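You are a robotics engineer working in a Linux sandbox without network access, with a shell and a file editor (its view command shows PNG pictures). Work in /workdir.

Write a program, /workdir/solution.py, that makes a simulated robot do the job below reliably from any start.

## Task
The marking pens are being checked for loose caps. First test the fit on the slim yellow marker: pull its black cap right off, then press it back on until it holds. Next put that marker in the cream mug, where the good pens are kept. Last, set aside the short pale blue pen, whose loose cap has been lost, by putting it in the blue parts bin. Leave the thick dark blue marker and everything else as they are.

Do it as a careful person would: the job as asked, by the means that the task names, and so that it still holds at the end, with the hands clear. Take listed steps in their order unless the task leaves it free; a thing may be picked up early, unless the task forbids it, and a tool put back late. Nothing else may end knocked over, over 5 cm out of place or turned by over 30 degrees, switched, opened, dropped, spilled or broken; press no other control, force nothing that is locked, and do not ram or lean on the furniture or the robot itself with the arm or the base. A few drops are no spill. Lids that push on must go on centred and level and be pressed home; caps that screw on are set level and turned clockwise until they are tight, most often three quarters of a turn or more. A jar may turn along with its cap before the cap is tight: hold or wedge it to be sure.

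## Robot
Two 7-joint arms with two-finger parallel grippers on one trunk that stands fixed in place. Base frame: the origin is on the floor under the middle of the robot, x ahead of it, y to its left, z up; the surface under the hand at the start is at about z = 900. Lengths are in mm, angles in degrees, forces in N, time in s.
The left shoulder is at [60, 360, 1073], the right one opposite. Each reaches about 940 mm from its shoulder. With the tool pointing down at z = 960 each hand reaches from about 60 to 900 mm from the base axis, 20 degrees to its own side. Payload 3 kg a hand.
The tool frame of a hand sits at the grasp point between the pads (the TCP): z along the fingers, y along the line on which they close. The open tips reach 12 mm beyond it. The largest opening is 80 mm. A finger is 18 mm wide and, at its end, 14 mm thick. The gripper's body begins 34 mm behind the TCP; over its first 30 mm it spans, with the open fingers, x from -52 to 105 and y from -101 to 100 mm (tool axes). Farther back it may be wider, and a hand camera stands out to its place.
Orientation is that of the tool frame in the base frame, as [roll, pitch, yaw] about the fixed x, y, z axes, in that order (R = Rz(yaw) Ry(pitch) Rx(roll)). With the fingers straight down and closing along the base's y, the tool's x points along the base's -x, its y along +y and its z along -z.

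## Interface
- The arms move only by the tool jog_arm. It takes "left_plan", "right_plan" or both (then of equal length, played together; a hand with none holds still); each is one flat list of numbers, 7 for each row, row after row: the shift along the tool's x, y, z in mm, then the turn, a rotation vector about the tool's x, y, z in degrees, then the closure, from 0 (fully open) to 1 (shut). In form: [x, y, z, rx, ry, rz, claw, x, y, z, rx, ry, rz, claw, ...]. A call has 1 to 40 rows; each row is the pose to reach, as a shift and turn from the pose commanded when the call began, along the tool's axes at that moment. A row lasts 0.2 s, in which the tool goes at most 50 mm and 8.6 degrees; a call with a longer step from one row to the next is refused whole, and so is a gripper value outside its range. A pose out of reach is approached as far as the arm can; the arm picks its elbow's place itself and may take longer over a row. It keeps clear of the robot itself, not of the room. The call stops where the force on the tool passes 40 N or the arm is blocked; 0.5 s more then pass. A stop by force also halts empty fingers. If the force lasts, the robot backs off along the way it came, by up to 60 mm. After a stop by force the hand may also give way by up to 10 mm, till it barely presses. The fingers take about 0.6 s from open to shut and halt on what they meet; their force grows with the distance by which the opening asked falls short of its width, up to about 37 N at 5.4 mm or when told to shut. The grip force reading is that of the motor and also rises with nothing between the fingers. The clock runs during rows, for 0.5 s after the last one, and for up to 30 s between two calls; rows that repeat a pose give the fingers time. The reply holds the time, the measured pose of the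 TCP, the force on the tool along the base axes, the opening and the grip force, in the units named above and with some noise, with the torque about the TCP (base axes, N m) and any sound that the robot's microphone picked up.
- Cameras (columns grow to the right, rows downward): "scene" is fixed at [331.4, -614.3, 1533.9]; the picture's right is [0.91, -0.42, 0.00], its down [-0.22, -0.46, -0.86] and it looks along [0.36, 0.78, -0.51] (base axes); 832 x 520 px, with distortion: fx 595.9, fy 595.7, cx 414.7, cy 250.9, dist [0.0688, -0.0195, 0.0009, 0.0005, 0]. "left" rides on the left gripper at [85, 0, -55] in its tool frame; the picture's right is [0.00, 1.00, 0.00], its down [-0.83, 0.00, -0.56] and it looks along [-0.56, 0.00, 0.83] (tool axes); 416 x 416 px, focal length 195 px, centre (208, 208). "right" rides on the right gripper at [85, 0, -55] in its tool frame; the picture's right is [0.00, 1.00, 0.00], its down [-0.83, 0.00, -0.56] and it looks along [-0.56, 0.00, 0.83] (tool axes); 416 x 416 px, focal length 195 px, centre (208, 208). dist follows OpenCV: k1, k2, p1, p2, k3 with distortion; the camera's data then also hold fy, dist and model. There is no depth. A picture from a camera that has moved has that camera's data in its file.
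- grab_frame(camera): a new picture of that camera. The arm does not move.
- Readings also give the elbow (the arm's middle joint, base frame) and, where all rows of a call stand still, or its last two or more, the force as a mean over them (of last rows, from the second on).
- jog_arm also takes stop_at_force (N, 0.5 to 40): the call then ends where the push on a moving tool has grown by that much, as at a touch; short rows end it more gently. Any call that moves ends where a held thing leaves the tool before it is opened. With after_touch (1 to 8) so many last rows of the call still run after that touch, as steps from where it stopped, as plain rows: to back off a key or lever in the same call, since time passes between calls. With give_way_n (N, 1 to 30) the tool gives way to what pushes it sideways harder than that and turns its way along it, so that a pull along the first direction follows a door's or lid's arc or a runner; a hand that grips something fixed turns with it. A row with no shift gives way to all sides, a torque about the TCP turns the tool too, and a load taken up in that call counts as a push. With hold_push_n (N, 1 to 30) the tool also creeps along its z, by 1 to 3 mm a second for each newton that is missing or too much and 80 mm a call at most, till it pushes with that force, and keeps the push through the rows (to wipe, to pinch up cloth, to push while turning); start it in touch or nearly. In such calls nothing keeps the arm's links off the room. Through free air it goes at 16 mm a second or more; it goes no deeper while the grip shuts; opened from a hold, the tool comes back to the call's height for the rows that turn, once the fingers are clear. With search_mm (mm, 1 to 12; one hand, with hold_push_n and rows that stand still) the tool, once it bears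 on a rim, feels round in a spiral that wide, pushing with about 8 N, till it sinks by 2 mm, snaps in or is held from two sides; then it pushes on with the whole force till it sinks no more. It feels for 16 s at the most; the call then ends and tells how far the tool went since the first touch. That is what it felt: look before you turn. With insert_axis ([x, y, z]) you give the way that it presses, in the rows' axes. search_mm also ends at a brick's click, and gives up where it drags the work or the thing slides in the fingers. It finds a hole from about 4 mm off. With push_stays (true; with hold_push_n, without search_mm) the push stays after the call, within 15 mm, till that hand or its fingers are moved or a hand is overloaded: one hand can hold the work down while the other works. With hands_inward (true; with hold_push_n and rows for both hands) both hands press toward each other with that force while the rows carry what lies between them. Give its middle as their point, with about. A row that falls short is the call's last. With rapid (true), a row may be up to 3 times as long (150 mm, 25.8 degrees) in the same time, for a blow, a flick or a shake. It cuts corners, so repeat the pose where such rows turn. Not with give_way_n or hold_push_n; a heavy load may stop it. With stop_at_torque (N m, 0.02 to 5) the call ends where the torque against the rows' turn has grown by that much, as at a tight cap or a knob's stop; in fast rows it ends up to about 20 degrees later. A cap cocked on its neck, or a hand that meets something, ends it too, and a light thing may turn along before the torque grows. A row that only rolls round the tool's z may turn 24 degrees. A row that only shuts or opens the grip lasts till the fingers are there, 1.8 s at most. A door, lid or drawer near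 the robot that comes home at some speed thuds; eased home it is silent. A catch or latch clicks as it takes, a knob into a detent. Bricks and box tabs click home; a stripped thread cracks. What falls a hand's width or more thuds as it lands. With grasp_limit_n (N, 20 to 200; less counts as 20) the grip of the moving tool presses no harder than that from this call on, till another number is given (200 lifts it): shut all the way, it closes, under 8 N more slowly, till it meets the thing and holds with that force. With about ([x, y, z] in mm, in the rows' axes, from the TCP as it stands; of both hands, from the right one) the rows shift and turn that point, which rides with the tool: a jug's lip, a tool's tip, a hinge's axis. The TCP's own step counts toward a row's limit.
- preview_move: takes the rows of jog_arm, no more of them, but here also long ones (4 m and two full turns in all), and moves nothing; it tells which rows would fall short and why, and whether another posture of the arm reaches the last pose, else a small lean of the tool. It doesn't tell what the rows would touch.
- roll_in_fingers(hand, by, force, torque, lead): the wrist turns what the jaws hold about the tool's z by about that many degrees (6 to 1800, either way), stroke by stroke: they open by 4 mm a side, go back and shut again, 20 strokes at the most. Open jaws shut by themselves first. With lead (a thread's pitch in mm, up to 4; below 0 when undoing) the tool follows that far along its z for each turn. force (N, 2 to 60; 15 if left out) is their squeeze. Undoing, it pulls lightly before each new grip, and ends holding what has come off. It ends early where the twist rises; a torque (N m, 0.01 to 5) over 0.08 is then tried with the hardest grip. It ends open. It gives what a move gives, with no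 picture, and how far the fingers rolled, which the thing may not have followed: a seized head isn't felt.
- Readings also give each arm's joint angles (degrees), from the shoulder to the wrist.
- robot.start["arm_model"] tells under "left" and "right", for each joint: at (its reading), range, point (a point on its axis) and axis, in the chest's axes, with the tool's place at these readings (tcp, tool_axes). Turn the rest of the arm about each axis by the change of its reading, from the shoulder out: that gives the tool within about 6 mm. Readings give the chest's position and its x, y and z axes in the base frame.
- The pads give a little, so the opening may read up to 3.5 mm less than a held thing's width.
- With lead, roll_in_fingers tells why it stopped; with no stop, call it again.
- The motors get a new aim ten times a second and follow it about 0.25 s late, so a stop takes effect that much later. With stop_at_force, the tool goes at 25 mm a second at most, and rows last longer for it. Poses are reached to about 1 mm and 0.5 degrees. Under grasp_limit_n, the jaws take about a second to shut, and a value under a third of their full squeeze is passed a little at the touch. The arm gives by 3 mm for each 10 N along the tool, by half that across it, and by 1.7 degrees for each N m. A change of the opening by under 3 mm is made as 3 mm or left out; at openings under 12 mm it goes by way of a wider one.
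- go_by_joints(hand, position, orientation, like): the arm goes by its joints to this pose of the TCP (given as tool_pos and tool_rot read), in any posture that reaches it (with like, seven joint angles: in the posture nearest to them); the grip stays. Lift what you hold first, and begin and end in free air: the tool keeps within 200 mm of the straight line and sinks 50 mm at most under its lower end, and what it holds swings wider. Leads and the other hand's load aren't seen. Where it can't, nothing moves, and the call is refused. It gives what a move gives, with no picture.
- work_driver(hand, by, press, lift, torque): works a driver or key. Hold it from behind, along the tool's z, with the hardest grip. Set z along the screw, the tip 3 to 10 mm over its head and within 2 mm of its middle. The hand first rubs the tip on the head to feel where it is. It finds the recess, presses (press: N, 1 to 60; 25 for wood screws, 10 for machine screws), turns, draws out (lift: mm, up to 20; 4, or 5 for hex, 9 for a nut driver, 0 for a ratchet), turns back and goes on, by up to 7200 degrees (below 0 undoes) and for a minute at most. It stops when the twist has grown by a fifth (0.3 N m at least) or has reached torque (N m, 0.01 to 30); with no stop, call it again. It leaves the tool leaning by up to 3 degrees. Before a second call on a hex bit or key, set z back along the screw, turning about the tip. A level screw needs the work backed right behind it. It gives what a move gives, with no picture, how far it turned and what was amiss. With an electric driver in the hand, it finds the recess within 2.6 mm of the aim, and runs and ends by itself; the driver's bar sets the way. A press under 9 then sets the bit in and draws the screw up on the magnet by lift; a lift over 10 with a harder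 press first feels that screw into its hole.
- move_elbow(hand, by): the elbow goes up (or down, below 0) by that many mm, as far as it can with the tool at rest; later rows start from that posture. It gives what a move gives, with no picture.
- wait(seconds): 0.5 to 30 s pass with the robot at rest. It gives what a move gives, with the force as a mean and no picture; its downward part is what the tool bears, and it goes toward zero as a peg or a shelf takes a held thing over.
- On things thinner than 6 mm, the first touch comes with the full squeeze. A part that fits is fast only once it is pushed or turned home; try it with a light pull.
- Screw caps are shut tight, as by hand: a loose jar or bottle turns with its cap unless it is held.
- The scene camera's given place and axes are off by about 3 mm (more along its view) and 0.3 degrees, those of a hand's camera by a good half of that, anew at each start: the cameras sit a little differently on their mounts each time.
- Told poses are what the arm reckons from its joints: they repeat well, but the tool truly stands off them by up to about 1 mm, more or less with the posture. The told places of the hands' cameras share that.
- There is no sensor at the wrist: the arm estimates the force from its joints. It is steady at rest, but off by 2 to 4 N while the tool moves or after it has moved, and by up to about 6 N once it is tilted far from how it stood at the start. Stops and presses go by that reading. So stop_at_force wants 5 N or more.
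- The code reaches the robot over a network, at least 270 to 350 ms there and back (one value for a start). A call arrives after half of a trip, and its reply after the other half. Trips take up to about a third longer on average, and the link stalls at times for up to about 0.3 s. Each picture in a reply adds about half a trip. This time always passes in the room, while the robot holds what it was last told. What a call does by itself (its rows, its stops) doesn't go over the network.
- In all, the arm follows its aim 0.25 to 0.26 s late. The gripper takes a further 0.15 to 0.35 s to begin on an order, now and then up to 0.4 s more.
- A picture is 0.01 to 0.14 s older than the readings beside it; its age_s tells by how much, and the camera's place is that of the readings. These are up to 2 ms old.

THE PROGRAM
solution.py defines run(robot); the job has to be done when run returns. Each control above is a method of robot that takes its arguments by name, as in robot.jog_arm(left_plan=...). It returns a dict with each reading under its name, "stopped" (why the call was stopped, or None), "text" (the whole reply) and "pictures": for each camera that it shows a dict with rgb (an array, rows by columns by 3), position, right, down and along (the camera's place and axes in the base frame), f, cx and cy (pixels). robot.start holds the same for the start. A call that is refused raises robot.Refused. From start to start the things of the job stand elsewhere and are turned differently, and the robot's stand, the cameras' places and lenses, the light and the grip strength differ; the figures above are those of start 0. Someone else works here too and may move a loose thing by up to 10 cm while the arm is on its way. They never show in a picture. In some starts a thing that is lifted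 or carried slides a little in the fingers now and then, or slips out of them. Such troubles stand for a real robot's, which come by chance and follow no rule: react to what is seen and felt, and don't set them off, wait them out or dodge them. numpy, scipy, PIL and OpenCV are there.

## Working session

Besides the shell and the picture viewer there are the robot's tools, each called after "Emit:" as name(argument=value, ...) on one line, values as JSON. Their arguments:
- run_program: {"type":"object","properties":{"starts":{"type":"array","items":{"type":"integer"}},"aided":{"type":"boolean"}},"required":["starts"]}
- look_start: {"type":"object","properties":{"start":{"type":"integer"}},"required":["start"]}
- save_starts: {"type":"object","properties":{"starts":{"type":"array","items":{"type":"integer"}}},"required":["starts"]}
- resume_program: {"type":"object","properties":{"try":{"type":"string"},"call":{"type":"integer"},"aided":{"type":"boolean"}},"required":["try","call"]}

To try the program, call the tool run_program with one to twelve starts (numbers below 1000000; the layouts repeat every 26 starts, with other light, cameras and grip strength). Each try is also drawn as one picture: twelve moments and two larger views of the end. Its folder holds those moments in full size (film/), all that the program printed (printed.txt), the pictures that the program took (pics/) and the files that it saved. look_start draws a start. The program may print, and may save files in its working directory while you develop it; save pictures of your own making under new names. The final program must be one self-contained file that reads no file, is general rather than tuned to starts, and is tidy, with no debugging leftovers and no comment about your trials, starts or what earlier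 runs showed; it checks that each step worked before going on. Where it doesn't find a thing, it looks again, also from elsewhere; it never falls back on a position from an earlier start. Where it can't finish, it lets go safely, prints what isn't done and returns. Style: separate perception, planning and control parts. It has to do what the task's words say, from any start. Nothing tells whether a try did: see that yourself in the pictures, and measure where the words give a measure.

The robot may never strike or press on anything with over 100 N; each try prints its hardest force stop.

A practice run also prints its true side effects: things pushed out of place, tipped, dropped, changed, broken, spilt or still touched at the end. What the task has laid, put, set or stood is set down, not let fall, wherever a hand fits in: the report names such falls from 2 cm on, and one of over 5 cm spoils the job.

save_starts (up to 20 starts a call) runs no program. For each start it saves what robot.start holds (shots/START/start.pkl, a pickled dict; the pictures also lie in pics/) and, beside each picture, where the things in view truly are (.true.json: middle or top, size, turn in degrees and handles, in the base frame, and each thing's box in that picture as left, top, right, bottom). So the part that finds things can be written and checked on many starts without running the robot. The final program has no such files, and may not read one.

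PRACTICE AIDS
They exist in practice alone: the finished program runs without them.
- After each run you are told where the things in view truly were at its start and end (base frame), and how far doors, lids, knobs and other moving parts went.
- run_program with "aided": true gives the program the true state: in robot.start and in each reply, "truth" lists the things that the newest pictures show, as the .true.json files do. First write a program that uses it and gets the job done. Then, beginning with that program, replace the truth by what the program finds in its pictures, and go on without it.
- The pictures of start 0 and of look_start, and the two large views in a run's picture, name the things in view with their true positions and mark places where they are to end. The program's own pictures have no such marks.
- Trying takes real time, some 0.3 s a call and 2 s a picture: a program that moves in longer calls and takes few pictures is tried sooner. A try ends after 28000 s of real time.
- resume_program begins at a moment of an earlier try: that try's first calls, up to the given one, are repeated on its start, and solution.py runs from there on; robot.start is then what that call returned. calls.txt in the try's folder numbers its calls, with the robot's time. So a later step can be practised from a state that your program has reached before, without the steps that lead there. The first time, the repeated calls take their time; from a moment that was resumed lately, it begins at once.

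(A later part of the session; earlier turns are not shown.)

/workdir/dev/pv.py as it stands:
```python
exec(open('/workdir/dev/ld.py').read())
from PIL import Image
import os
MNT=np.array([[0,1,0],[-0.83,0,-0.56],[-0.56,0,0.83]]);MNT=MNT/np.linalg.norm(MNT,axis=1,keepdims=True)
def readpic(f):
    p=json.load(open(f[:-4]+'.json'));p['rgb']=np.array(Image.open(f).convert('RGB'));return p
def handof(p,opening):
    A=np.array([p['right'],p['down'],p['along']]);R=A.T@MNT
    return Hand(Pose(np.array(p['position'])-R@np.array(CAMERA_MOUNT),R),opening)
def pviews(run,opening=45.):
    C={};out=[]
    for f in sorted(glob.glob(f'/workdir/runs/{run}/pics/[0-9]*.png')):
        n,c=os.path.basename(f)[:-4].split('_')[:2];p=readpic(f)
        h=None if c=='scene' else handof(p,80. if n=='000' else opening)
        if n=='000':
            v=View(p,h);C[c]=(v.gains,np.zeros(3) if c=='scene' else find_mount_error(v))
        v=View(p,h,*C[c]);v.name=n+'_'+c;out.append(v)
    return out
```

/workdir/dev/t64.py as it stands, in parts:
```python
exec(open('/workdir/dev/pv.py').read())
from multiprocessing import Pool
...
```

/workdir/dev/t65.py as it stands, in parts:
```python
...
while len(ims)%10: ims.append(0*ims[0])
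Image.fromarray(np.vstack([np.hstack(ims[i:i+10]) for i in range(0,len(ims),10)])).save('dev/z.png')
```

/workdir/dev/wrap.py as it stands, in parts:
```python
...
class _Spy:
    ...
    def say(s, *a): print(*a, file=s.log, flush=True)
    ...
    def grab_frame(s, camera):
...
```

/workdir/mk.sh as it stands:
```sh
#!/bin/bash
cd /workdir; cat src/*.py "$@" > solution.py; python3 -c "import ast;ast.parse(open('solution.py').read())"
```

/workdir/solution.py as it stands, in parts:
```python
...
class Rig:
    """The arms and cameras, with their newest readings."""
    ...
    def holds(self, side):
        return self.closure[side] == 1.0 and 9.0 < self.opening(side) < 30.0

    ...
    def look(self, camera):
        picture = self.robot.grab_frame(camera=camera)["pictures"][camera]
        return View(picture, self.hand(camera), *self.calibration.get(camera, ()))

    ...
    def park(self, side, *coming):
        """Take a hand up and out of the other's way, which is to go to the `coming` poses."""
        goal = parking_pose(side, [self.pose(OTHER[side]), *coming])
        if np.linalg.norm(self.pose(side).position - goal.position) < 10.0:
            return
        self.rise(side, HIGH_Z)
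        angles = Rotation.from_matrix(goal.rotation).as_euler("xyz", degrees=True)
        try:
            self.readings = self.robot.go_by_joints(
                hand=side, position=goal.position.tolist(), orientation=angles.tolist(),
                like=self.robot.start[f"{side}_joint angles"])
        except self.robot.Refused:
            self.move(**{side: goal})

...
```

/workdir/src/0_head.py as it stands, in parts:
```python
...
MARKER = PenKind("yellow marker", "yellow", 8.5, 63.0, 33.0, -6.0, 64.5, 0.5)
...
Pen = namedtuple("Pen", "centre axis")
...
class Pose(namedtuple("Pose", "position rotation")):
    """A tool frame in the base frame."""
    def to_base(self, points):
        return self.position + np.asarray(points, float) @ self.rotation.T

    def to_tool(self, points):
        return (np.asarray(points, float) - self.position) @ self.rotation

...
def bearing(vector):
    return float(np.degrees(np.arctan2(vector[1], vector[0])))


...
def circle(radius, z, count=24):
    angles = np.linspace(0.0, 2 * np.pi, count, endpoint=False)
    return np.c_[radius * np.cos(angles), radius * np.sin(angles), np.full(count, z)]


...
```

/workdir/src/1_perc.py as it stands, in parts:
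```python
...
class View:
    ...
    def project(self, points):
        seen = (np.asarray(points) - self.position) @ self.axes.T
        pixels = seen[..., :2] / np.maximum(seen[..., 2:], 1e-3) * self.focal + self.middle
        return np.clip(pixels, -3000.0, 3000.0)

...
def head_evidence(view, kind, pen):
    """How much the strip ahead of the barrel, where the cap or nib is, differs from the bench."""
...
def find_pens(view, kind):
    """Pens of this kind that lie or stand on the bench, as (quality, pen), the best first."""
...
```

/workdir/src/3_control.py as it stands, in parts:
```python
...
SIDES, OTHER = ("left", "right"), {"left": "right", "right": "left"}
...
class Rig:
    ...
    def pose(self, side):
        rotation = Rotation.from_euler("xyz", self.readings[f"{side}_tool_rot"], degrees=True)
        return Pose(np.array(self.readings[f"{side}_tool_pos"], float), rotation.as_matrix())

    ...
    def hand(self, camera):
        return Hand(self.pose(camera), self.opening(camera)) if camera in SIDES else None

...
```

View /workdir/runs/057_start165/film.png

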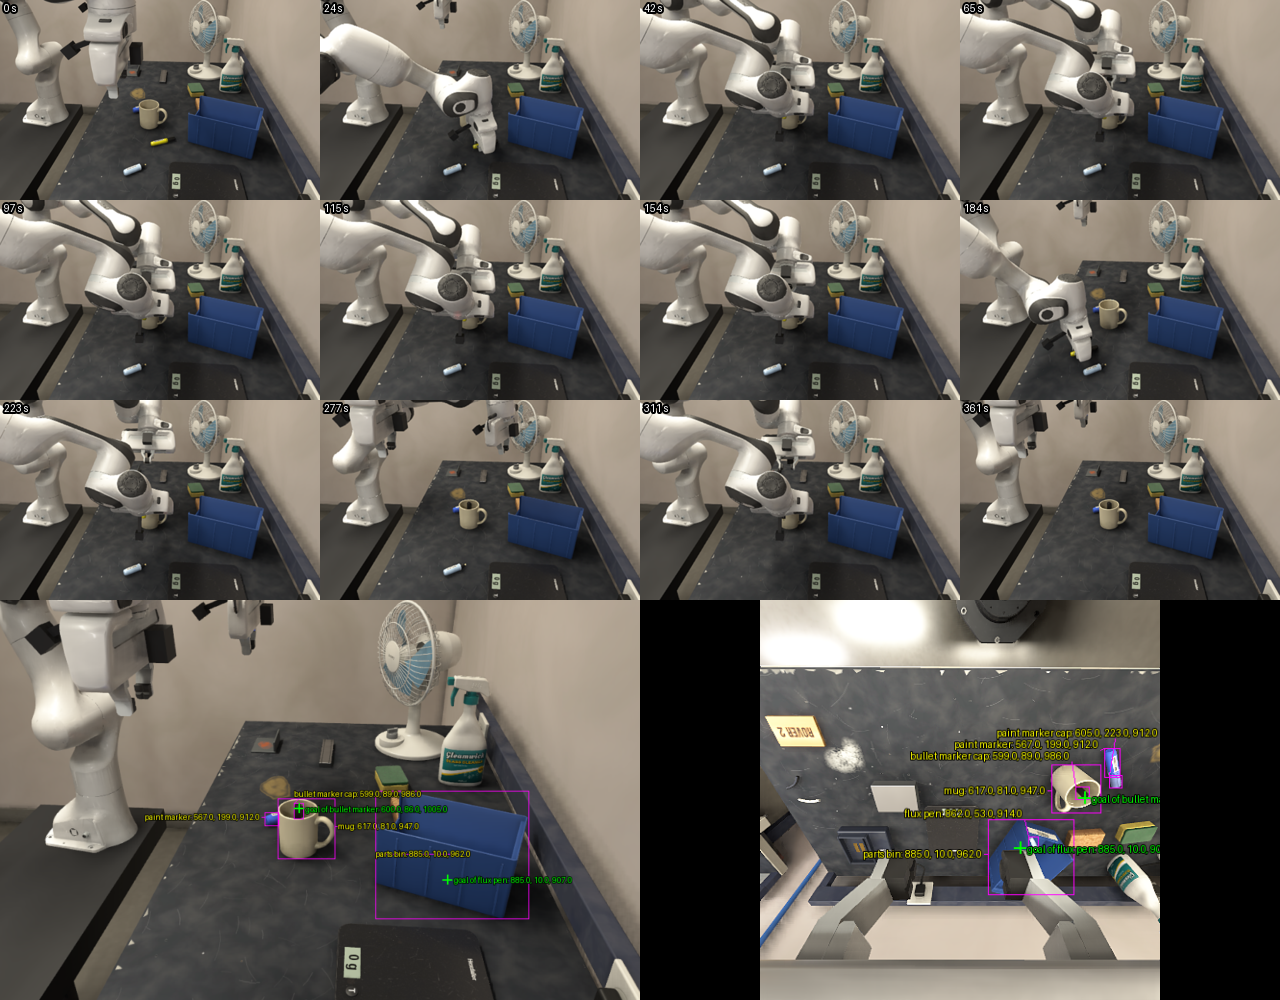

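View /workdir/runs/057_start173/film.png

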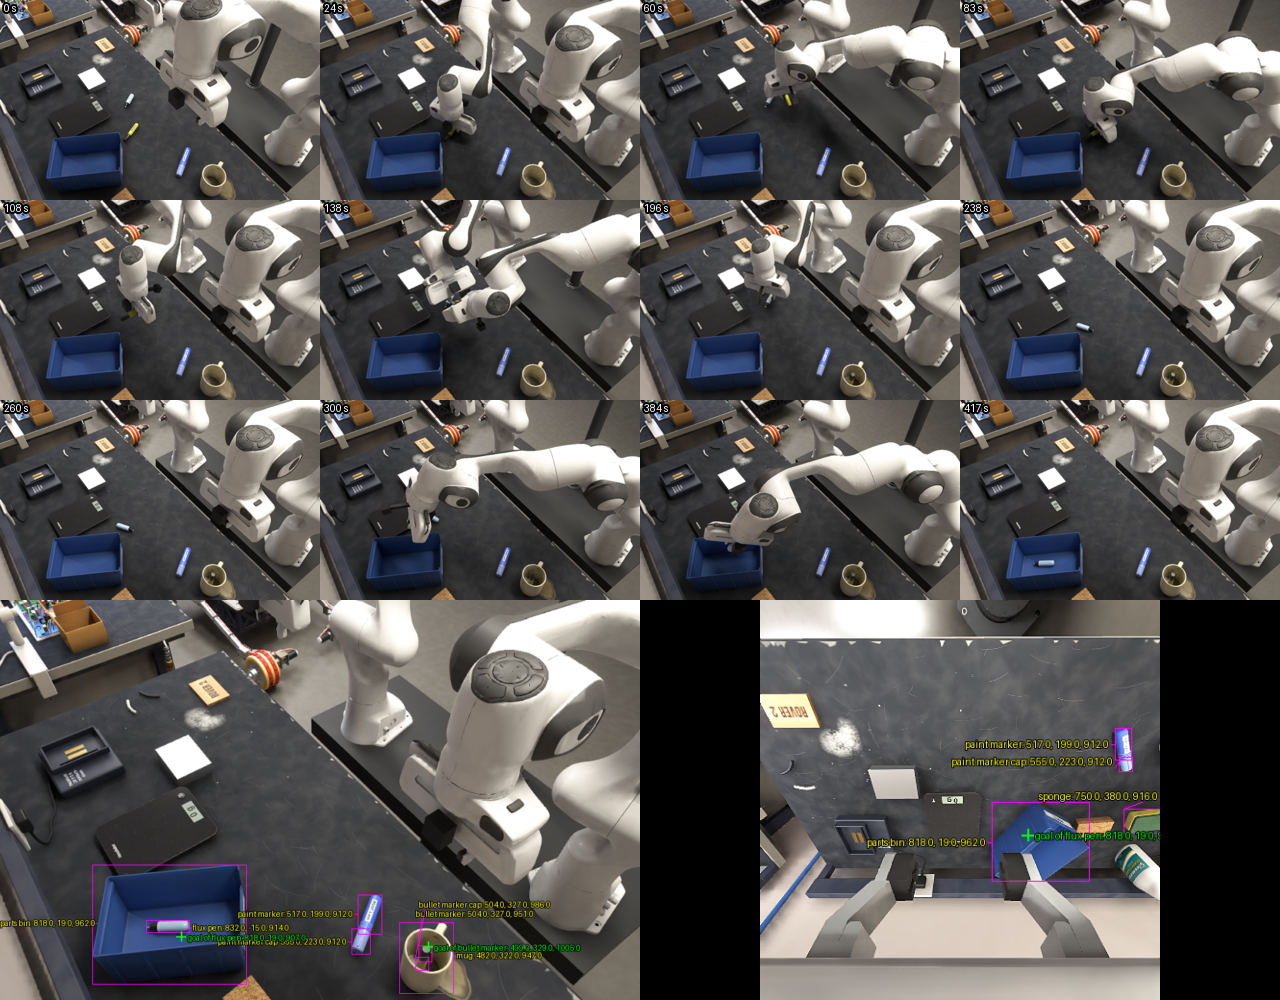

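Emit:
run_program(starts=[176,177,178,179,180,181,182,183,184,185,186,187], aided=false)

```text
start 176: the program ran to its end; ended at 198 s after 81 calls; force stops 0; side effects: flux pen was let fall 4 cm into its place; picture: runs/058_start176/film.png
truly, at the start (base frame, mm): bullet marker middle [660.0, 68.0, 908.0], turned -90.0 degrees; mug middle [720.0, 200.0, 947.0], turned -1.0 degrees; flux pen middle [582.0, -79.0, 910.0], turned -67.0 degrees; parts bin middle [956.0, 99.0, 962.0], turned 177.0 degrees; paint marker middle [567.0, 299.0, 912.0], turned -91.0 degrees; paint marker cap middle [605.0, 323.0, 912.0], turned -136.0 degrees; aluminium block middle [660.0, -290.0, 915.0], turned -90.0 degrees; kitchen scale tare button middle [714.0, -185.0, 919.0], slid to -0.0 (shut 0.0, open 2.0)
truly, at the end (base frame, mm): bullet marker middle [702.0, 203.0, 951.0], turned 133.0 degrees; mug middle [720.0, 200.0, 947.0], turned -1.0 degrees; flux pen middle [937.0, 178.0, 914.0], turned -144.0 degrees; parts bin middle [956.0, 99.0, 962.0], turned 177.0 degrees; paint marker middle [567.0, 299.0, 912.0], turned -91.0 degrees; bullet marker cap middle [702.0, 203.0, 986.0], turned 133.0 degrees; paint marker cap middle [605.0, 323.0, 912.0], turned -136.0 degrees
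truly, parts that move: kitchen scale tare button slides from 0 (shut) to 2 (open) mm: -0 at the start, -0 to -0 on the way, -0 at the end; spray bottle trigger turns from 0 (shut) to 20 (open) degrees: -0 at the start, -0 to -0 on the way, -0 at the end
The job is done.

start 177: the program ran to its end; ended at 452 s after 214 calls; force stops 0; side effects: none; picture: runs/058_start177/film.png
truly, at the start (base frame, mm): bullet marker middle [710.0, 68.0, 908.0], turned -90.0 degrees; mug middle [694.0, 440.0, 947.0], turned -116.0 degrees; flux pen middle [632.0, -79.0, 910.0], turned -67.0 degrees; parts bin middle [902.0, 100.0, 962.0], turned 2.0 degrees; paint marker middle [617.0, 299.0, 912.0], turned -91.0 degrees; paint marker cap middle [655.0, 323.0, 912.0], turned -136.0 degrees; kitchen scale tare button middle [764.0, -185.0, 919.0], slid to -0.0 (shut 0.0, open 2.0); guide rail middle [680.0, 650.0, 907.0], turned -90.0 degrees; aluminium block middle [710.0, -290.0, 915.0], turned -90.0 degrees; steel bracket middle [500.0, 700.0, 917.0], turned -90.0 degrees
truly, at the end (base frame, mm): mug middle [694.0, 440.0, 947.0], turned -116.0 degrees; flux pen middle [888.0, 61.0, 914.0], turned -118.0 degrees; parts bin middle [902.0, 100.0, 962.0], turned 2.0 degrees; paint marker middle [617.0, 299.0, 912.0], turned -91.0 degrees; bullet marker cap middle [706.0, 458.0, 986.0], turned 134.0 degrees; paint marker cap middle [655.0, 323.0, 912.0], turned -136.0 degrees
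truly, parts that move: kitchen scale tare button slides from 0 (shut) to 2 (open) mm: -0 at the start, -0 to -0 on the way, -0 at the end; spray bottle trigger turns from 0 (shut) to 20 (open) degrees: -0 at the start, -0 to -0 on the way, -0 at the end; desk fan vanes turns from 0 (shut) to 180 (open) degrees: 0 at the start, 0 to 0 on the way, 0 at the end; desk fan speed dial turns from 0 (shut) to 120 (open) degrees: 0 at the start, 0 to 0 on the way, 0 at the end
Setback: a move was stopped (stopped in row 14 (left hand): the held thing left the tool; the commanded pose is now the measured one).
Setback: a move was stopped (stopped in row 8 (right hand): the held thing left the tool; the commanded pose is now the measured one).
Setback: a move was stopped (stopped in row 3 (right hand): the held thing left the tool; the commanded pose is now the measured one).
The job is done.

start 178: the program ran to its end; ended at 177 s after 80 calls; force stops 0; side effects: none; picture: runs/058_start178/film.png
truly, at the start (base frame, mm): bullet marker middle [610.0, 68.0, 908.0], turned -90.0 degrees; mug middle [591.0, 448.0, 947.0], turned -148.0 degrees; flux pen middle [532.0, -79.0, 910.0], turned -67.0 degrees; parts bin middle [850.0, 120.0, 962.0], turned -90.0 degrees; kitchen scale tare button middle [664.0, -185.0, 919.0], slid to -0.0 (shut 0.0, open 2.0); spray bottle trigger middle [883.0, 510.0, 1125.0], turned to -0.0 degrees (shut 0.0, open 20.0); paint marker cap middle [555.0, 323.0, 912.0], turned -136.0 degrees; paint marker middle [517.0, 299.0, 912.0], turned -91.0 degrees; bullet marker cap middle [642.0, 83.0, 908.0], turned -134.0 degrees; kitchen scale middle [750.0, -130.0, 909.0], turned -90.0 degrees; aluminium block middle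 [610.0, -290.0, 915.0], turned -90.0 degrees; sanding block middle [780.0, 320.0, 915.0], turned -85.0 degrees; sponge middle [750.0, 480.0, 916.0]; desk fan vanes middle [787.0, 714.0, 1165.0], turned to 0.0 degrees (shut 0.0, open 180.0)
truly, at the end (base frame, mm): mug middle [591.0, 448.0, 947.0], turned -148.0 degrees; flux pen middle [872.0, 112.0, 914.0], turned 89.0 degrees; parts bin middle [850.0, 120.0, 962.0], turned -90.0 degrees; bullet marker cap middle [608.0, 459.0, 986.0], turned 134.0 degrees; paint marker middle [517.0, 299.0, 912.0], turned -91.0 degrees; paint marker cap middle [555.0, 323.0, 912.0], turned -136.0 degrees; aluminium block middle [610.0, -290.0, 915.0], turned -90.0 degrees
truly, parts that move: kitchen scale tare button slides from 0 (shut) to 2 (open) mm: -0 at the start, -0 to -0 on the way, -0 at the end; spray bottle trigger turns from 0 (shut) to 20 (open) degrees: -0 at the start, -0 to -0 on the way, -0 at the end; desk fan vanes turns from 0 (shut) to 180 (open) degrees: 0 at the start, 0 to 0 on the way, 0 at the end; desk fan speed dial turns from 0 (shut) to 120 (open) degrees: 0 at the start, 0 to 0 on the way, 0 at the end
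The job is done.

start 179: the program ran to its end; ended at 189 s after 89 calls; force stops 0; side effects: none; picture: runs/058_start179/film.png
truly, at the start (base frame, mm): bullet marker middle [660.0, 18.0, 908.0], turned -90.0 degrees; mug middle [704.0, 162.0, 947.0], turned 90.0 degrees; flux pen middle [582.0, -129.0, 910.0], turned -67.0 degrees; parts bin middle [900.0, 70.0, 962.0], turned -90.0 degrees; paint marker middle [567.0, 249.0, 912.0], turned -91.0 degrees; paint marker cap middle [605.0, 273.0, 912.0], turned -136.0 degrees
truly, at the end (base frame, mm): bullet marker middle [702.0, 146.0, 951.0], turned 135.0 degrees; mug middle [704.0, 162.0, 947.0], turned 90.0 degrees; flux pen middle [840.0, 91.0, 914.0], turned 94.0 degrees; parts bin middle [900.0, 70.0, 962.0], turned -90.0 degrees; paint marker middle [567.0, 249.0, 912.0], turned -91.0 degrees; paint marker cap middle [605.0, 273.0, 912.0], turned -136.0 degrees; bullet marker cap middle [702.0, 146.0, 986.0], turned 135.0 degrees
truly, parts that move: spray bottle trigger turns from 0 (shut) to 20 (open) degrees: -0 at the start, -0 to -0 on the way, -0 at the end; kitchen scale tare button slides from 0 (shut) to 2 (open) mm: -0 at the start, -0 to -0 on the way, -0 at the end
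The job is done.

start 180: the program ran to its end; ended at 234 s after 96 calls; force stops 0; side effects: none; picture: runs/058_start180/film.png
truly, at the start (base frame, mm): bullet marker middle [660.0, 18.0, 908.0], turned -90.0 degrees; mug middle [626.0, 379.0, 947.0], turned 141.0 degrees; flux pen middle [582.0, -129.0, 910.0], turned -67.0 degrees; parts bin middle [887.0, 69.0, 962.0], turned 0.0 degrees; paint marker cap middle [605.0, 273.0, 912.0], turned -136.0 degrees; paint marker middle [567.0, 249.0, 912.0], turned -91.0 degrees; spray bottle trigger middle [933.0, 460.0, 1125.0], turned to -0.0 degrees (shut 0.0, open 20.0); desk fan vanes middle [837.0, 664.0, 1165.0], turned to 0.0 degrees (shut 0.0, open 180.0); sponge middle [800.0, 430.0, 916.0]; guide rail middle [630.0, 600.0, 907.0], turned -90.0 degrees; sanding block middle [830.0, 270.0, 915.0], turned -85.0 degrees
truly, at the end (base frame, mm): mug middle [626.0, 379.0, 947.0], turned 141.0 degrees; flux pen middle [862.0, 40.0, 914.0], turned 16.0 degrees; parts bin middle [887.0, 69.0, 962.0], turned 0.0 degrees; bullet marker cap middle [642.0, 371.0, 986.0], turned 135.0 degrees; paint marker middle [567.0, 249.0, 912.0], turned -91.0 degrees; paint marker cap middle [605.0, 273.0, 912.0], turned -136.0 degrees
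truly, parts that move: spray bottle trigger turns from 0 (shut) to 20 (open) degrees: -0 at the start, -0 to -0 on the way, -0 at the end; desk fan vanes turns from 0 (shut) to 180 (open) degrees: 0 at the start, 0 to 0 on the way, 0 at the end; desk fan speed dial turns from 0 (shut) to 120 (open) degrees: 0 at the start, 0 to 0 on the way, 0 at the end; kitchen scale tare button slides from 0 (shut) to 2 (open) mm: -0 at the start, -0 to -0 on the way, -0 at the end
Setback: a move was stopped (stopped in row 4 (right hand): the held thing left the tool; the commanded pose is now the measured one).
The job is done.

start 181: the program ran to its end; ended at 467 s after 235 calls; force stops 0; side effects: none; picture: runs/058_start181/film.png
truly, at the start (base frame, mm): bullet marker middle [610.0, 18.0, 908.0], turned -90.0 degrees; mug middle [682.0, 241.0, 947.0], turned 98.0 degrees; flux pen middle [532.0, -129.0, 910.0], turned -67.0 degrees; parts bin middle [845.0, 57.0, 962.0], turned -76.0 degrees; aluminium block middle [610.0, -340.0, 915.0], turned -90.0 degrees; kitchen scale tare button middle [664.0, -235.0, 919.0], slid to -0.0 (shut 0.0, open 2.0); paint marker cap middle [555.0, 273.0, 912.0], turned -136.0 degrees; paint marker middle [517.0, 249.0, 912.0], turned -91.0 degrees; kitchen scale middle [750.0, -180.0, 909.0], turned -90.0 degrees; spray bottle trigger middle [883.0, 460.0, 1125.0], turned to -0.0 degrees (shut 0.0, open 20.0); sponge middle [750.0, 430.0, 916.0]; sanding block middle [780.0, 270.0, 915.0], turned -85.0 degrees; desk fan vanes middle [787.0, 664.0, 1165.0], turned to 0.0 degrees (shut 0.0, open 180.0)
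truly, at the end (base frame, mm): bullet marker middle [681.0, 226.0, 951.0], turned -161.0 degrees; mug middle [682.0, 241.0, 947.0], turned 98.0 degrees; flux pen middle [879.0, 89.0, 914.0], turned -39.0 degrees; parts bin middle [845.0, 57.0, 962.0], turned -76.0 degrees; bullet marker cap middle [681.0, 226.0, 986.0], turned -161.0 degrees; paint marker middle [517.0, 249.0, 912.0], turned -91.0 degrees; paint marker cap middle [555.0, 273.0, 912.0], turned -136.0 degrees
truly, parts that move: kitchen scale tare button slides from 0 (shut) to 2 (open) mm: -0 at the start, -0 to -0 on the way, -0 at the end; spray bottle trigger turns from 0 (shut) to 20 (open) degrees: -0 at the start, -0 to -0 on the way, -0 at the end; desk fan vanes turns from 0 (shut) to 180 (open) degrees: 0 at the start, 0 to 0 on the way, 0 at the end
Setback: a move was stopped (stopped in row 4 (right hand): the held thing left the tool; the commanded pose is now the measured one).
Setback: a move was stopped (stopped in row 3 (right hand): the held thing left the tool; the commanded pose is now the measured one).
Setback: the end of the yellow marker is not where it should be.
Setback: the end of the yellow marker is not where it should be.
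Setback: the end of the yellow marker is not where it should be.
The job is done.

start 182: the program ran to its end; ended at 221 s after 100 calls; force stops 0; side effects: flux pen was let fall 3 cm into its place; picture: runs/058_start182/film.png
truly, at the start (base frame, mm): bullet marker middle [660.0, 18.0, 908.0], turned -90.0 degrees; mug middle [715.0, 121.0, 947.0], turned 93.0 degrees; flux pen middle [582.0, -129.0, 910.0], turned -67.0 degrees; parts bin middle [900.0, 70.0, 962.0], turned -90.0 degrees; kitchen scale tare button middle [714.0, -235.0, 919.0], slid to -0.0 (shut 0.0, open 2.0); aluminium block middle [660.0, -340.0, 915.0], turned -90.0 degrees; kitchen scale middle [800.0, -180.0, 909.0], turned -90.0 degrees; paint marker middle [567.0, 249.0, 912.0], turned -91.0 degrees; paint marker cap middle [605.0, 273.0, 912.0], turned -136.0 degrees; bullet marker cap middle [692.0, 33.0, 908.0], turned -134.0 degrees
truly, at the end (base frame, mm): bullet marker middle [714.0, 102.0, 951.0], turned 166.0 degrees; mug middle [715.0, 121.0, 947.0], turned 93.0 degrees; flux pen middle [818.0, 92.0, 914.0], turned -162.0 degrees; parts bin middle [900.0, 70.0, 962.0], turned -90.0 degrees; paint marker middle [567.0, 249.0, 912.0], turned -91.0 degrees; paint marker cap middle [605.0, 273.0, 912.0], turned -136.0 degrees; bullet marker cap middle [714.0, 102.0, 986.0], turned 165.0 degrees
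truly, parts that move: kitchen scale tare button slides from 0 (shut) to 2 (open) mm: -0 at the start, -0 to -0 on the way, -0 at the end; spray bottle trigger turns from 0 (shut) to 20 (open) degrees: -0 at the start, -0 to -0 on the way, -0 at the end
The job is done.

start 183: the program ran to its end; ended at 196 s after 88 calls; force stops 0; side effects: none; picture: runs/058_start183/film.png
truly, at the start (base frame, mm): bullet marker middle [610.0, 18.0, 908.0], turned -90.0 degrees; mug middle [517.0, 141.0, 947.0], turned -175.0 degrees; flux pen middle [532.0, -129.0, 910.0], turned -67.0 degrees; parts bin middle [839.0, 43.0, 962.0], turned -68.0 degrees; kitchen scale tare button middle [664.0, -235.0, 919.0], slid to -0.0 (shut 0.0, open 2.0); aluminium block middle [610.0, -340.0, 915.0], turned -90.0 degrees; paint marker cap middle [555.0, 273.0, 912.0], turned -136.0 degrees; kitchen scale middle [750.0, -180.0, 909.0], turned -90.0 degrees; paint marker middle [517.0, 249.0, 912.0], turned -91.0 degrees; spray bottle trigger middle [883.0, 460.0, 1125.0], turned to -0.0 degrees (shut 0.0, open 20.0); bullet marker cap middle [642.0, 33.0, 908.0], turned -134.0 degrees; sanding block middle [780.0, 270.0, 915.0], turned -85.0 degrees
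truly, at the end (base frame, mm): bullet marker middle [537.0, 144.0, 951.0], turned 157.0 degrees; mug middle [517.0, 141.0, 947.0], turned -175.0 degrees; flux pen middle [873.0, 59.0, 914.0], turned -42.0 degrees; parts bin middle [839.0, 43.0, 962.0], turned -68.0 degrees; bullet marker cap middle [537.0, 144.0, 986.0], turned 157.0 degrees; paint marker middle [517.0, 249.0, 912.0], turned -91.0 degrees; paint marker cap middle [555.0, 273.0, 912.0], turned -136.0 degrees
truly, parts that move: kitchen scale tare button slides from 0 (shut) to 2 (open) mm: -0 at the start, -0 to -0 on the way, -0 at the end; spray bottle trigger turns from 0 (shut) to 20 (open) degrees: -0 at the start, -0 to -0 on the way, -0 at the end
The job is done.

start 184: the program ran to its end; ended at 197 s after 90 calls; force stops 0; side effects: none; picture: runs/058_start184/film.png
truly, at the start (base frame, mm): bullet marker middle [610.0, 18.0, 908.0], turned -90.0 degrees; mug middle [539.0, 137.0, 947.0], turned 172.0 degrees; flux pen middle [532.0, -129.0, 910.0], turned -67.0 degrees; parts bin middle [817.0, 103.0, 962.0], turned -97.0 degrees; kitchen scale tare button middle [664.0, -235.0, 919.0], slid to -0.0 (shut 0.0, open 2.0); aluminium block middle [610.0, -340.0, 915.0], turned -90.0 degrees; kitchen scale middle [750.0, -180.0, 909.0], turned -90.0 degrees; battery charger plug middle [976.0, -300.0, 992.0], turned -90.0 degrees; battery charger middle [810.0, -475.0, 924.0], turned -90.0 degrees; paint marker middle [517.0, 249.0, 912.0], turned -91.0 degrees; paint marker cap middle [555.0, 273.0, 912.0], turned -136.0 degrees; bullet marker cap middle [642.0, 33.0, 908.0], turned -134.0 degrees
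truly, at the end (base frame, mm): bullet marker middle [558.0, 137.0, 951.0], turned 159.0 degrees; mug middle [539.0, 137.0, 947.0], turned 172.0 degrees; flux pen middle [865.0, 110.0, 914.0], turned -70.0 degrees; parts bin middle [817.0, 103.0, 962.0], turned -97.0 degrees; bullet marker cap middle [558.0, 137.0, 986.0], turned 157.0 degrees; paint marker middle [517.0, 249.0, 912.0], turned -91.0 degrees; paint marker cap middle [555.0, 273.0, 912.0], turned -136.0 degrees
truly, parts that move: kitchen scale tare button slides from 0 (shut) to 2 (open) mm: -0 at the start, -0 to -0 on the way, -0 at the end
The job is done.

start 185: the program ran to its end; ended at 181 s after 79 calls; force stops 0; side effects: none; picture: runs/058_start185/film.png
truly, at the start (base frame, mm): bullet marker middle [610.0, -32.0, 908.0], turned -90.0 degrees; mug middle [677.0, 200.0, 947.0], turned 98.0 degrees; flux pen middle [532.0, -179.0, 910.0], turned -67.0 degrees; parts bin middle [850.0, 20.0, 962.0], turned -90.0 degrees; paint marker cap middle [555.0, 223.0, 912.0], turned -136.0 degrees; paint marker middle [517.0, 199.0, 912.0], turned -91.0 degrees; spray bottle trigger middle [883.0, 410.0, 1125.0], turned to -0.0 degrees (shut 0.0, open 20.0); sponge middle [750.0, 380.0, 916.0]; sanding block middle [780.0, 220.0, 915.0], turned -85.0 degrees; kitchen scale tare button middle [664.0, -285.0, 919.0], slid to -0.0 (shut 0.0, open 2.0); aluminium block middle [610.0, -390.0, 915.0], turned -90.0 degrees
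truly, at the end (base frame, mm): mug middle [677.0, 200.0, 947.0], turned 98.0 degrees; flux pen middle [795.0, 50.0, 914.0], turned 164.0 degrees; parts bin middle [850.0, 20.0, 962.0], turned -90.0 degrees; bullet marker cap middle [677.0, 185.0, 986.0], turned 136.0 degrees; paint marker cap middle [555.0, 223.0, 912.0], turned -136.0 degrees; paint marker middle [517.0, 199.0, 912.0], turned -91.0 degrees; spray bottle trigger middle [883.0, 410.0, 1125.0], turned to -0.0 degrees (shut 0.0, open 20.0); guide rail middle [580.0, 550.0, 907.0], turned -90.0 degrees; sponge middle [750.0, 380.0, 916.0]; desk fan vanes middle [787.0, 614.0, 1165.0], turned to 0.0 degrees (shut 0.0, open 180.0)
truly, parts that move: spray bottle trigger turns from 0 (shut) to 20 (open) degrees: -0 at the start, -0 to -0 on the way, -0 at the end; kitchen scale tare button slides from 0 (shut) to 2 (open) mm: -0 at the start, -0 to -0 on the way, -0 at the end; desk fan vanes turns from 0 (shut) to 180 (open) degrees: 0 at the start, 0 to 0 on the way, 0 at the end; desk fan speed dial turns from 0 (shut) to 120 (open) degrees: 0 at the start, 0 to 0 on the way, 0 at the end
The job is done.

start 186: the program ran to its end; ended at 179 s after 81 calls; force stops 0; side effects: none; picture: runs/058_start186/film.png
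truly, at the start (base frame, mm): bullet marker middle [610.0, -32.0, 908.0], turned -90.0 degrees; mug middle [646.0, 110.0, 947.0], turned -85.0 degrees; flux pen middle [532.0, -179.0, 910.0], turned -67.0 degrees; parts bin middle [837.0, -3.0, 962.0], turned -77.0 degrees; kitchen scale tare button middle [664.0, -285.0, 919.0], slid to -0.0 (shut 0.0, open 2.0); aluminium block middle [610.0, -390.0, 915.0], turned -90.0 degrees; paint marker cap middle [555.0, 223.0, 912.0], turned -136.0 degrees; kitchen scale middle [750.0, -230.0, 909.0], turned -90.0 degrees; spray bottle trigger middle [883.0, 410.0, 1125.0], turned to -0.0 degrees (shut 0.0, open 20.0); paint marker middle [517.0, 199.0, 912.0], turned -91.0 degrees; sponge middle [750.0, 380.0, 916.0]; desk fan vanes middle [787.0, 614.0, 1165.0], turned to 0.0 degrees (shut 0.0, open 180.0); sanding block middle [780.0, 220.0, 915.0], turned -85.0 degrees; bullet marker cap middle [642.0, -17.0, 908.0], turned -134.0 degrees
truly, at the end (base frame, mm): bullet marker middle [644.0, 131.0, 951.0], turned 135.0 degrees; mug middle [646.0, 110.0, 947.0], turned -85.0 degrees; flux pen middle [816.0, -20.0, 914.0], turned 135.0 degrees; parts bin middle [837.0, -3.0, 962.0], turned -77.0 degrees; bullet marker cap middle [644.0, 131.0, 986.0], turned 135.0 degrees; paint marker cap middle [555.0, 223.0, 912.0], turned -136.0 degrees; paint marker middle [517.0, 199.0, 912.0], turned -91.0 degrees; sponge middle [750.0, 380.0, 916.0]
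truly, parts that move: kitchen scale tare button slides from 0 (shut) to 2 (open) mm: -0 at the start, -0 to -0 on the way, -0 at the end; spray bottle trigger turns from 0 (shut) to 20 (open) degrees: -0 at the start, -0 to -0 on the way, -0 at the end; desk fan vanes turns from 0 (shut) to 180 (open) degrees: 0 at the start, 0 to 0 on the way, 0 at the end
The job is done.

start 187: the program ran to its end; ended at 193 s after 81 calls; force stops 0; side effects: none; picture: runs/058_start187/film.png
truly, at the start (base frame, mm): bullet marker middle [610.0, 68.0, 908.0], turned -90.0 degrees; mug middle [646.0, 186.0, 947.0], turned 82.0 degrees; flux pen middle [532.0, -79.0, 910.0], turned -67.0 degrees; parts bin middle [852.0, 80.0, 962.0], turned -97.0 degrees; paint marker middle [517.0, 299.0, 912.0], turned -91.0 degrees; paint marker cap middle [555.0, 323.0, 912.0], turned -136.0 degrees; kitchen scale tare button middle [664.0, -185.0, 919.0], slid to -0.0 (shut 0.0, open 2.0); aluminium block middle [610.0, -290.0, 915.0], turned -90.0 degrees; kitchen scale middle [750.0, -130.0, 909.0], turned -90.0 degrees
truly, at the end (base frame, mm): bullet marker middle [646.0, 169.0, 951.0], turned 135.0 degrees; mug middle [646.0, 186.0, 947.0], turned 82.0 degrees; flux pen middle [876.0, 74.0, 914.0], turned 85.0 degrees; parts bin middle [852.0, 80.0, 962.0], turned -97.0 degrees; bullet marker cap middle [646.0, 169.0, 986.0], turned 135.0 degrees; paint marker middle [517.0, 299.0, 912.0], turned -91.0 degrees; paint marker cap middle [555.0, 323.0, 912.0], turned -136.0 degrees; aluminium block middle [610.0, -290.0, 915.0], turned -90.0 degrees
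truly, parts that move: kitchen scale tare button slides from 0 (shut) to 2 (open) mm: -0 at the start, -0 to -0 on the way, -0 at the end; spray bottle trigger turns from 0 (shut) to 20 (open) degrees: -0 at the start, -0 to -0 on the way, -0 at the end
The job is done.
```

View /workdir/runs/058_start181/film.png

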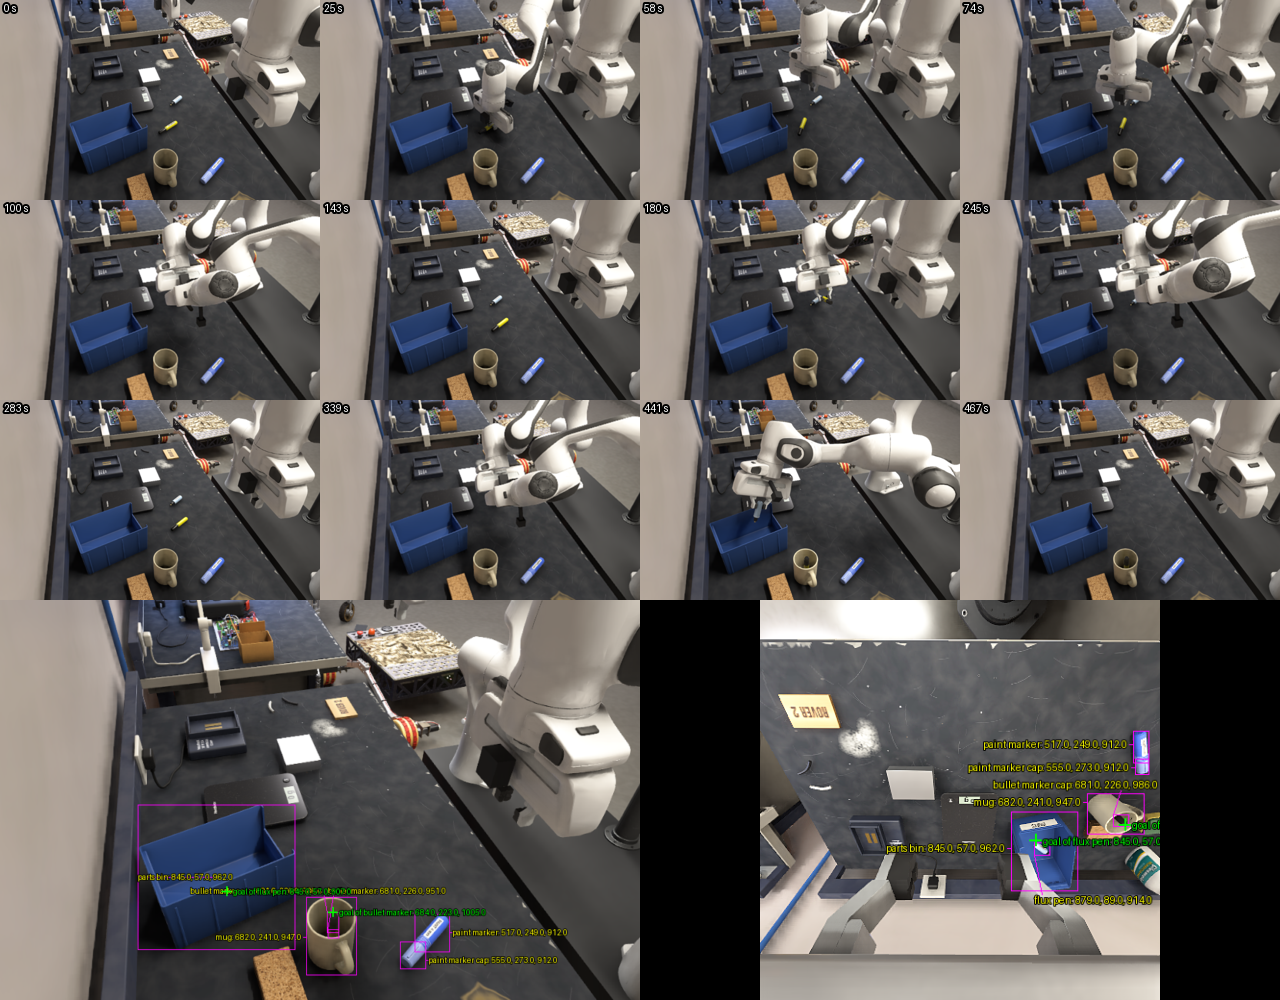

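```bash
cd /workdir && cat > dev/t67.py <<'E'
exec(open('/workdir/dev/pv.py').read())
V=pviews('058_start181',35.)
ims=[]
for v in V:
    if v.hand is None or v.hand.pose.position[2]>1100: continue
    F=find_pens(v,MARKER)
    if not F: print(v.name,v.hand.pose.position,'none');continue
    q,pen=F[0]
    print(v.name,v.hand.pose.position,'q %.2f'%q,pen.centre,'%.0f'%bearing(pen.axis),'head %.2f rev %.2f'%(head_evidence(v,MARKER,pen),head_evidence(v,MARKER,Pen(pen.centre,-pen.axis))))
    im=readpic(f'runs/058_start181/pics/{v.name}.png')['rgb'].copy()
    a,b=v.project([pen.centre,pen.centre+64*pen.axis]).astype(int)
    cv2.circle(im,tuple(map(int,b)),3,(255,0,0),1)
    im=np.pad(im,((200,200),(200,200),(0,0)));r=100
    im=cv2.resize(im[a[1]+200-r:a[1]+200+r,a[0]+200-r:a[0]+200+r],(260,260));cv2.putText(im,v.name,(2,14),0,.5,(0,255,0),1);ims.append(im)
while len(ims)%5: ims.append(0*ims[0])
Image.fromarray(np.vstack([np.hstack(ims[i:i+5]) for i in range(0,len(ims),5)])).save('dev/z.png')
E
python3 dev/t67.py
```

```text
007_right [ 612.5   20.3 1045.7] q 0.88 [598.4  13.3 908.5] 25 head 0.13 rev 0.09
012_right [593.6  10.9 955.6] q 0.89 [598.1  12.4 908.5] 24 head 0.33 rev 0.15
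027_right [ 614.1   22.7 1045.1] q 0.86 [608.1  18.4 908.5] 25 head 0.18 rev 0.07
032_right [603.1  16.4 954.8] q 0.88 [608.4  17.9 908.5] 25 head 0.34 rev 0.11
054_right [ 632.6    8.7 1045.5] q 0.87 [625.3  -5.1 908.5] 59 head 0.21 rev 0.03
059_right [621.3  -9.1 955.7] q 0.74 [627.4  -3.9 908.5] 59 head 0.25 rev 0.10
099_right [ 561.4   18.8 1045.7] q 0.85 [545.4  11.  908.5] 29 head 0.10 rev 0.05
101_right [ 561.9   19.9 1044.9] q 0.85 [546.1  11.2 908.5] 29 head 0.09 rev 0.05
106_right [540.5   9.2 955.1] q 0.80 [546.1   9.6 908.5] 30 head 0.37 rev 0.05
142_right [ 562.1   15.1 1045.4] q 0.85 [545.9  10.5 908.5] 29 head 0.10 rev 0.05
144_right [ 561.9   19.3 1045.1] q 0.85 [545.3  10.4 908.5] 30 head 0.10 rev 0.05
149_right [539.6   7.6 956.2] q 0.79 [545.7   9.1 908.5] 30 head 0.35 rev 0.05
184_right [ 564.6   15.5 1045.9] q 0.84 [547.3   5.7 908.5] 30 head 0.11 rev 0.06
186_right [ 562.7   16.9 1044.4] q 0.87 [546.3   5.3 908.5] 30 head 0.12 rev 0.06
191_right [539.8   3.  955.8] q 0.79 [547.    4.6 908.5] 30 head 0.36 rev 0.06
236_right [ 516.2 -138.6 1045.9] none
241_right [ 532.  -129.5  956. ] none
260_left [ 798.7   44.5 1095.7] none
```

```bash
cd /workdir && cp solution.py final_c815.py && cat > dev/x14.py <<'E'
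def EXTRA(spy):
    f = Rig.creep
    def g(rig, side, goal, limit=6.0):
        probing = side == 'left' and limit == 5.0 and rig.holds('right')
        if probing: rig.look('left')
        r = f(rig, side, goal, limit)
        if probing:
            spy.say('probe', r); rig.look('left'); rig.look('right')
        return r
    Rig.creep = g
E
./mk.sh dev/wrap.py dev/x14.py
```

```text
(no output)
```

Emit:
run_program(starts=[181], aided=true)

```text
start 181: the program ran to its end; ended at 226 s after 108 calls; force stops 0; side effects: none; picture: runs/059_start181/film.png
truly, at the start (base frame, mm): bullet marker middle [610.0, 18.0, 908.0], turned -90.0 degrees; mug middle [682.0, 241.0, 947.0], turned 98.0 degrees; flux pen middle [532.0, -129.0, 910.0], turned -67.0 degrees; parts bin middle [845.0, 57.0, 962.0], turned -76.0 degrees; aluminium block middle [610.0, -340.0, 915.0], turned -90.0 degrees; kitchen scale tare button middle [664.0, -235.0, 919.0], slid to -0.0 (shut 0.0, open 2.0); paint marker cap middle [555.0, 273.0, 912.0], turned -136.0 degrees; paint marker middle [517.0, 249.0, 912.0], turned -91.0 degrees; kitchen scale middle [750.0, -180.0, 909.0], turned -90.0 degrees; spray bottle trigger middle [883.0, 460.0, 1125.0], turned to -0.0 degrees (shut 0.0, open 20.0); sponge middle [750.0, 430.0, 916.0]; sanding block middle [780.0, 270.0, 915.0], turned -85.0 degrees; desk fan vanes middle [787.0, 664.0, 1165.0], turned to 0.0 degrees (shut 0.0, open 180.0)
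truly, at the end (base frame, mm): bullet marker middle [681.0, 227.0, 951.0], turned 135.0 degrees; mug middle [682.0, 241.0, 947.0], turned 98.0 degrees; flux pen middle [874.0, 80.0, 914.0], turned 133.0 degrees; parts bin middle [845.0, 57.0, 962.0], turned -76.0 degrees; bullet marker cap middle [682.0, 227.0, 986.0], turned 135.0 degrees; paint marker middle [517.0, 249.0, 912.0], turned -91.0 degrees; paint marker cap middle [555.0, 273.0, 912.0], turned -136.0 degrees
truly, parts that move: kitchen scale tare button slides from 0 (shut) to 2 (open) mm: -0 at the start, -0 to -0 on the way, -0 at the end; spray bottle trigger turns from 0 (shut) to 20 (open) degrees: -0 at the start, -0 to -0 on the way, -0 at the end; desk fan vanes turns from 0 (shut) to 180 (open) degrees: 0 at the start, 0 to 0 on the way, 0 at the end; desk fan speed dial turns from 0 (shut) to 120 (open) degrees: 0 at the start, 0 to 0 on the way, 0 at the end
Setback: a move was stopped (stopped in row 14 (right hand): the held thing left the tool; the commanded pose is now the measured one).
The job is done.
time 225.4 pics 27
```

```bash
cd /workdir && sed -n 38,150p runs/058_start181/calls.txt | paste - - - - | column -t | cut -c1-170
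cat > dev/x15.py <<'E'
def run(robot):
    s = robot.start
    P = {h: Pose(np.array(s[h+'_tool_pos']), Rotation.from_euler('xyz', s[h+'_tool_rot'], degrees=True).as_matrix()) for h in SIDES}
    print(s['text'][:900])
    print('left tips in right', P['right'].to_tool(P['left'].to_base([0, 0, 12])).round(1))
    for c in ('left', 'right', 'scene'):
        r = robot.grab_frame(camera=c)
        for t in r.get('truth') or []:
            if 'bullet' in t['name']: print(c, t['name'], P['right'].to_tool(t['centre']).round(1), t.get('tilt'))
E
./mk.sh dev/x15.py
```

```text
bash: column: command not found
```

```bash
cd /workdir && sed -n 38,150p runs/058_start181/calls.txt | sed 's/ s / /; s/jog_arm/j/; s/grab_frame/PIC/; s/go_by_joints/G/' | paste - - - - - - - - ; tail -5 solution.py
```

```text
38 68.6 j	39 68.9 PIC	40 69.5 PIC	41 70.1 PIC	42 74.1 j	43 74.5 PIC	44 76.8 j	45 77.9 j
46 82.3 j	47 82.7 PIC	48 85.7 j	49 87.6 j	50 89.3 j	51 93.6 j	52 96.1 j	53 97.6 j
54 100.1 j	55 101.3 j	56 104.8 G	57 106.2 j	58 107.5 j	59 111.3 G	60 111.6 PIC	61 112.3 PIC
62 112.9 PIC	63 115.9 j	64 124.4 j	65 125.9 j	66 127.3 j	67 128.7 j	68 130.6 j	69 132.3 j
70 133.6 j	71 136.4 G	72 137.4 j	73 137.8 PIC	74 138.4 PIC	75 139.0 PIC	76 143.0 j	77 143.4 PIC
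78 144.0 PIC	79 144.6 PIC	80 148.7 j	81 149.1 PIC	82 150.7 j	83 151.1 PIC	84 153.3 j	85 154.3 j
86 158.8 j	87 159.1 PIC	88 162.1 j	89 164.2 j	90 165.8 j	91 170.2 j	92 171.6 j	93 173.1 j
94 175.6 j	95 176.9 j	96 180.5 G	97 181.7 j	98 183.0 j	99 186.8 G	100 187.1 PIC	101 187.8 PIC
102 188.4 PIC	103 192.2 j	104 201.2 j	105 202.7 j	106 205.3 j	107 207.0 j	108 208.3 j	109 210.3 G
110 211.4 j	111 211.7 PIC	112 212.4 PIC	113 212.9 PIC	114 216.5 j	115 216.9 PIC	116 217.5 PIC	117 218.1 PIC
118 222.0 j	119 222.3 PIC	120 224.1 j	121 224.5 PIC	122 226.8 j	123 227.9 j	124 232.4 j	125 232.7 PIC
126 235.6 j	127 237.5 j	128 239.2 j	129 243.4 j	130 244.9 j	131 246.3 j	132 248.9 j	133 250.1 j
134 253.7 G	135 254.9 j	136 256.2 j	137 260.0 G	138 260.4 PIC	139 261.0 PIC	140 261.6 PIC	141 264.6 j
142 273.4 j	143 274.8 j	144 276.7 j	145 278.4 j	146 279.6 j	147 281.6 G	148 282.7 j	149 283.2 PIC
150 283.8 PIC							
    print('left tips in right', P['right'].to_tool(P['left'].to_base([0, 0, 12])).round(1))
    for c in ('left', 'right', 'scene'):
        r = robot.grab_frame(camera=c)
        for t in r.get('truth') or []:
            if 'bullet' in t['name']: print(c, t['name'], P['right'].to_tool(t['centre']).round(1), t.get('tilt'))
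```

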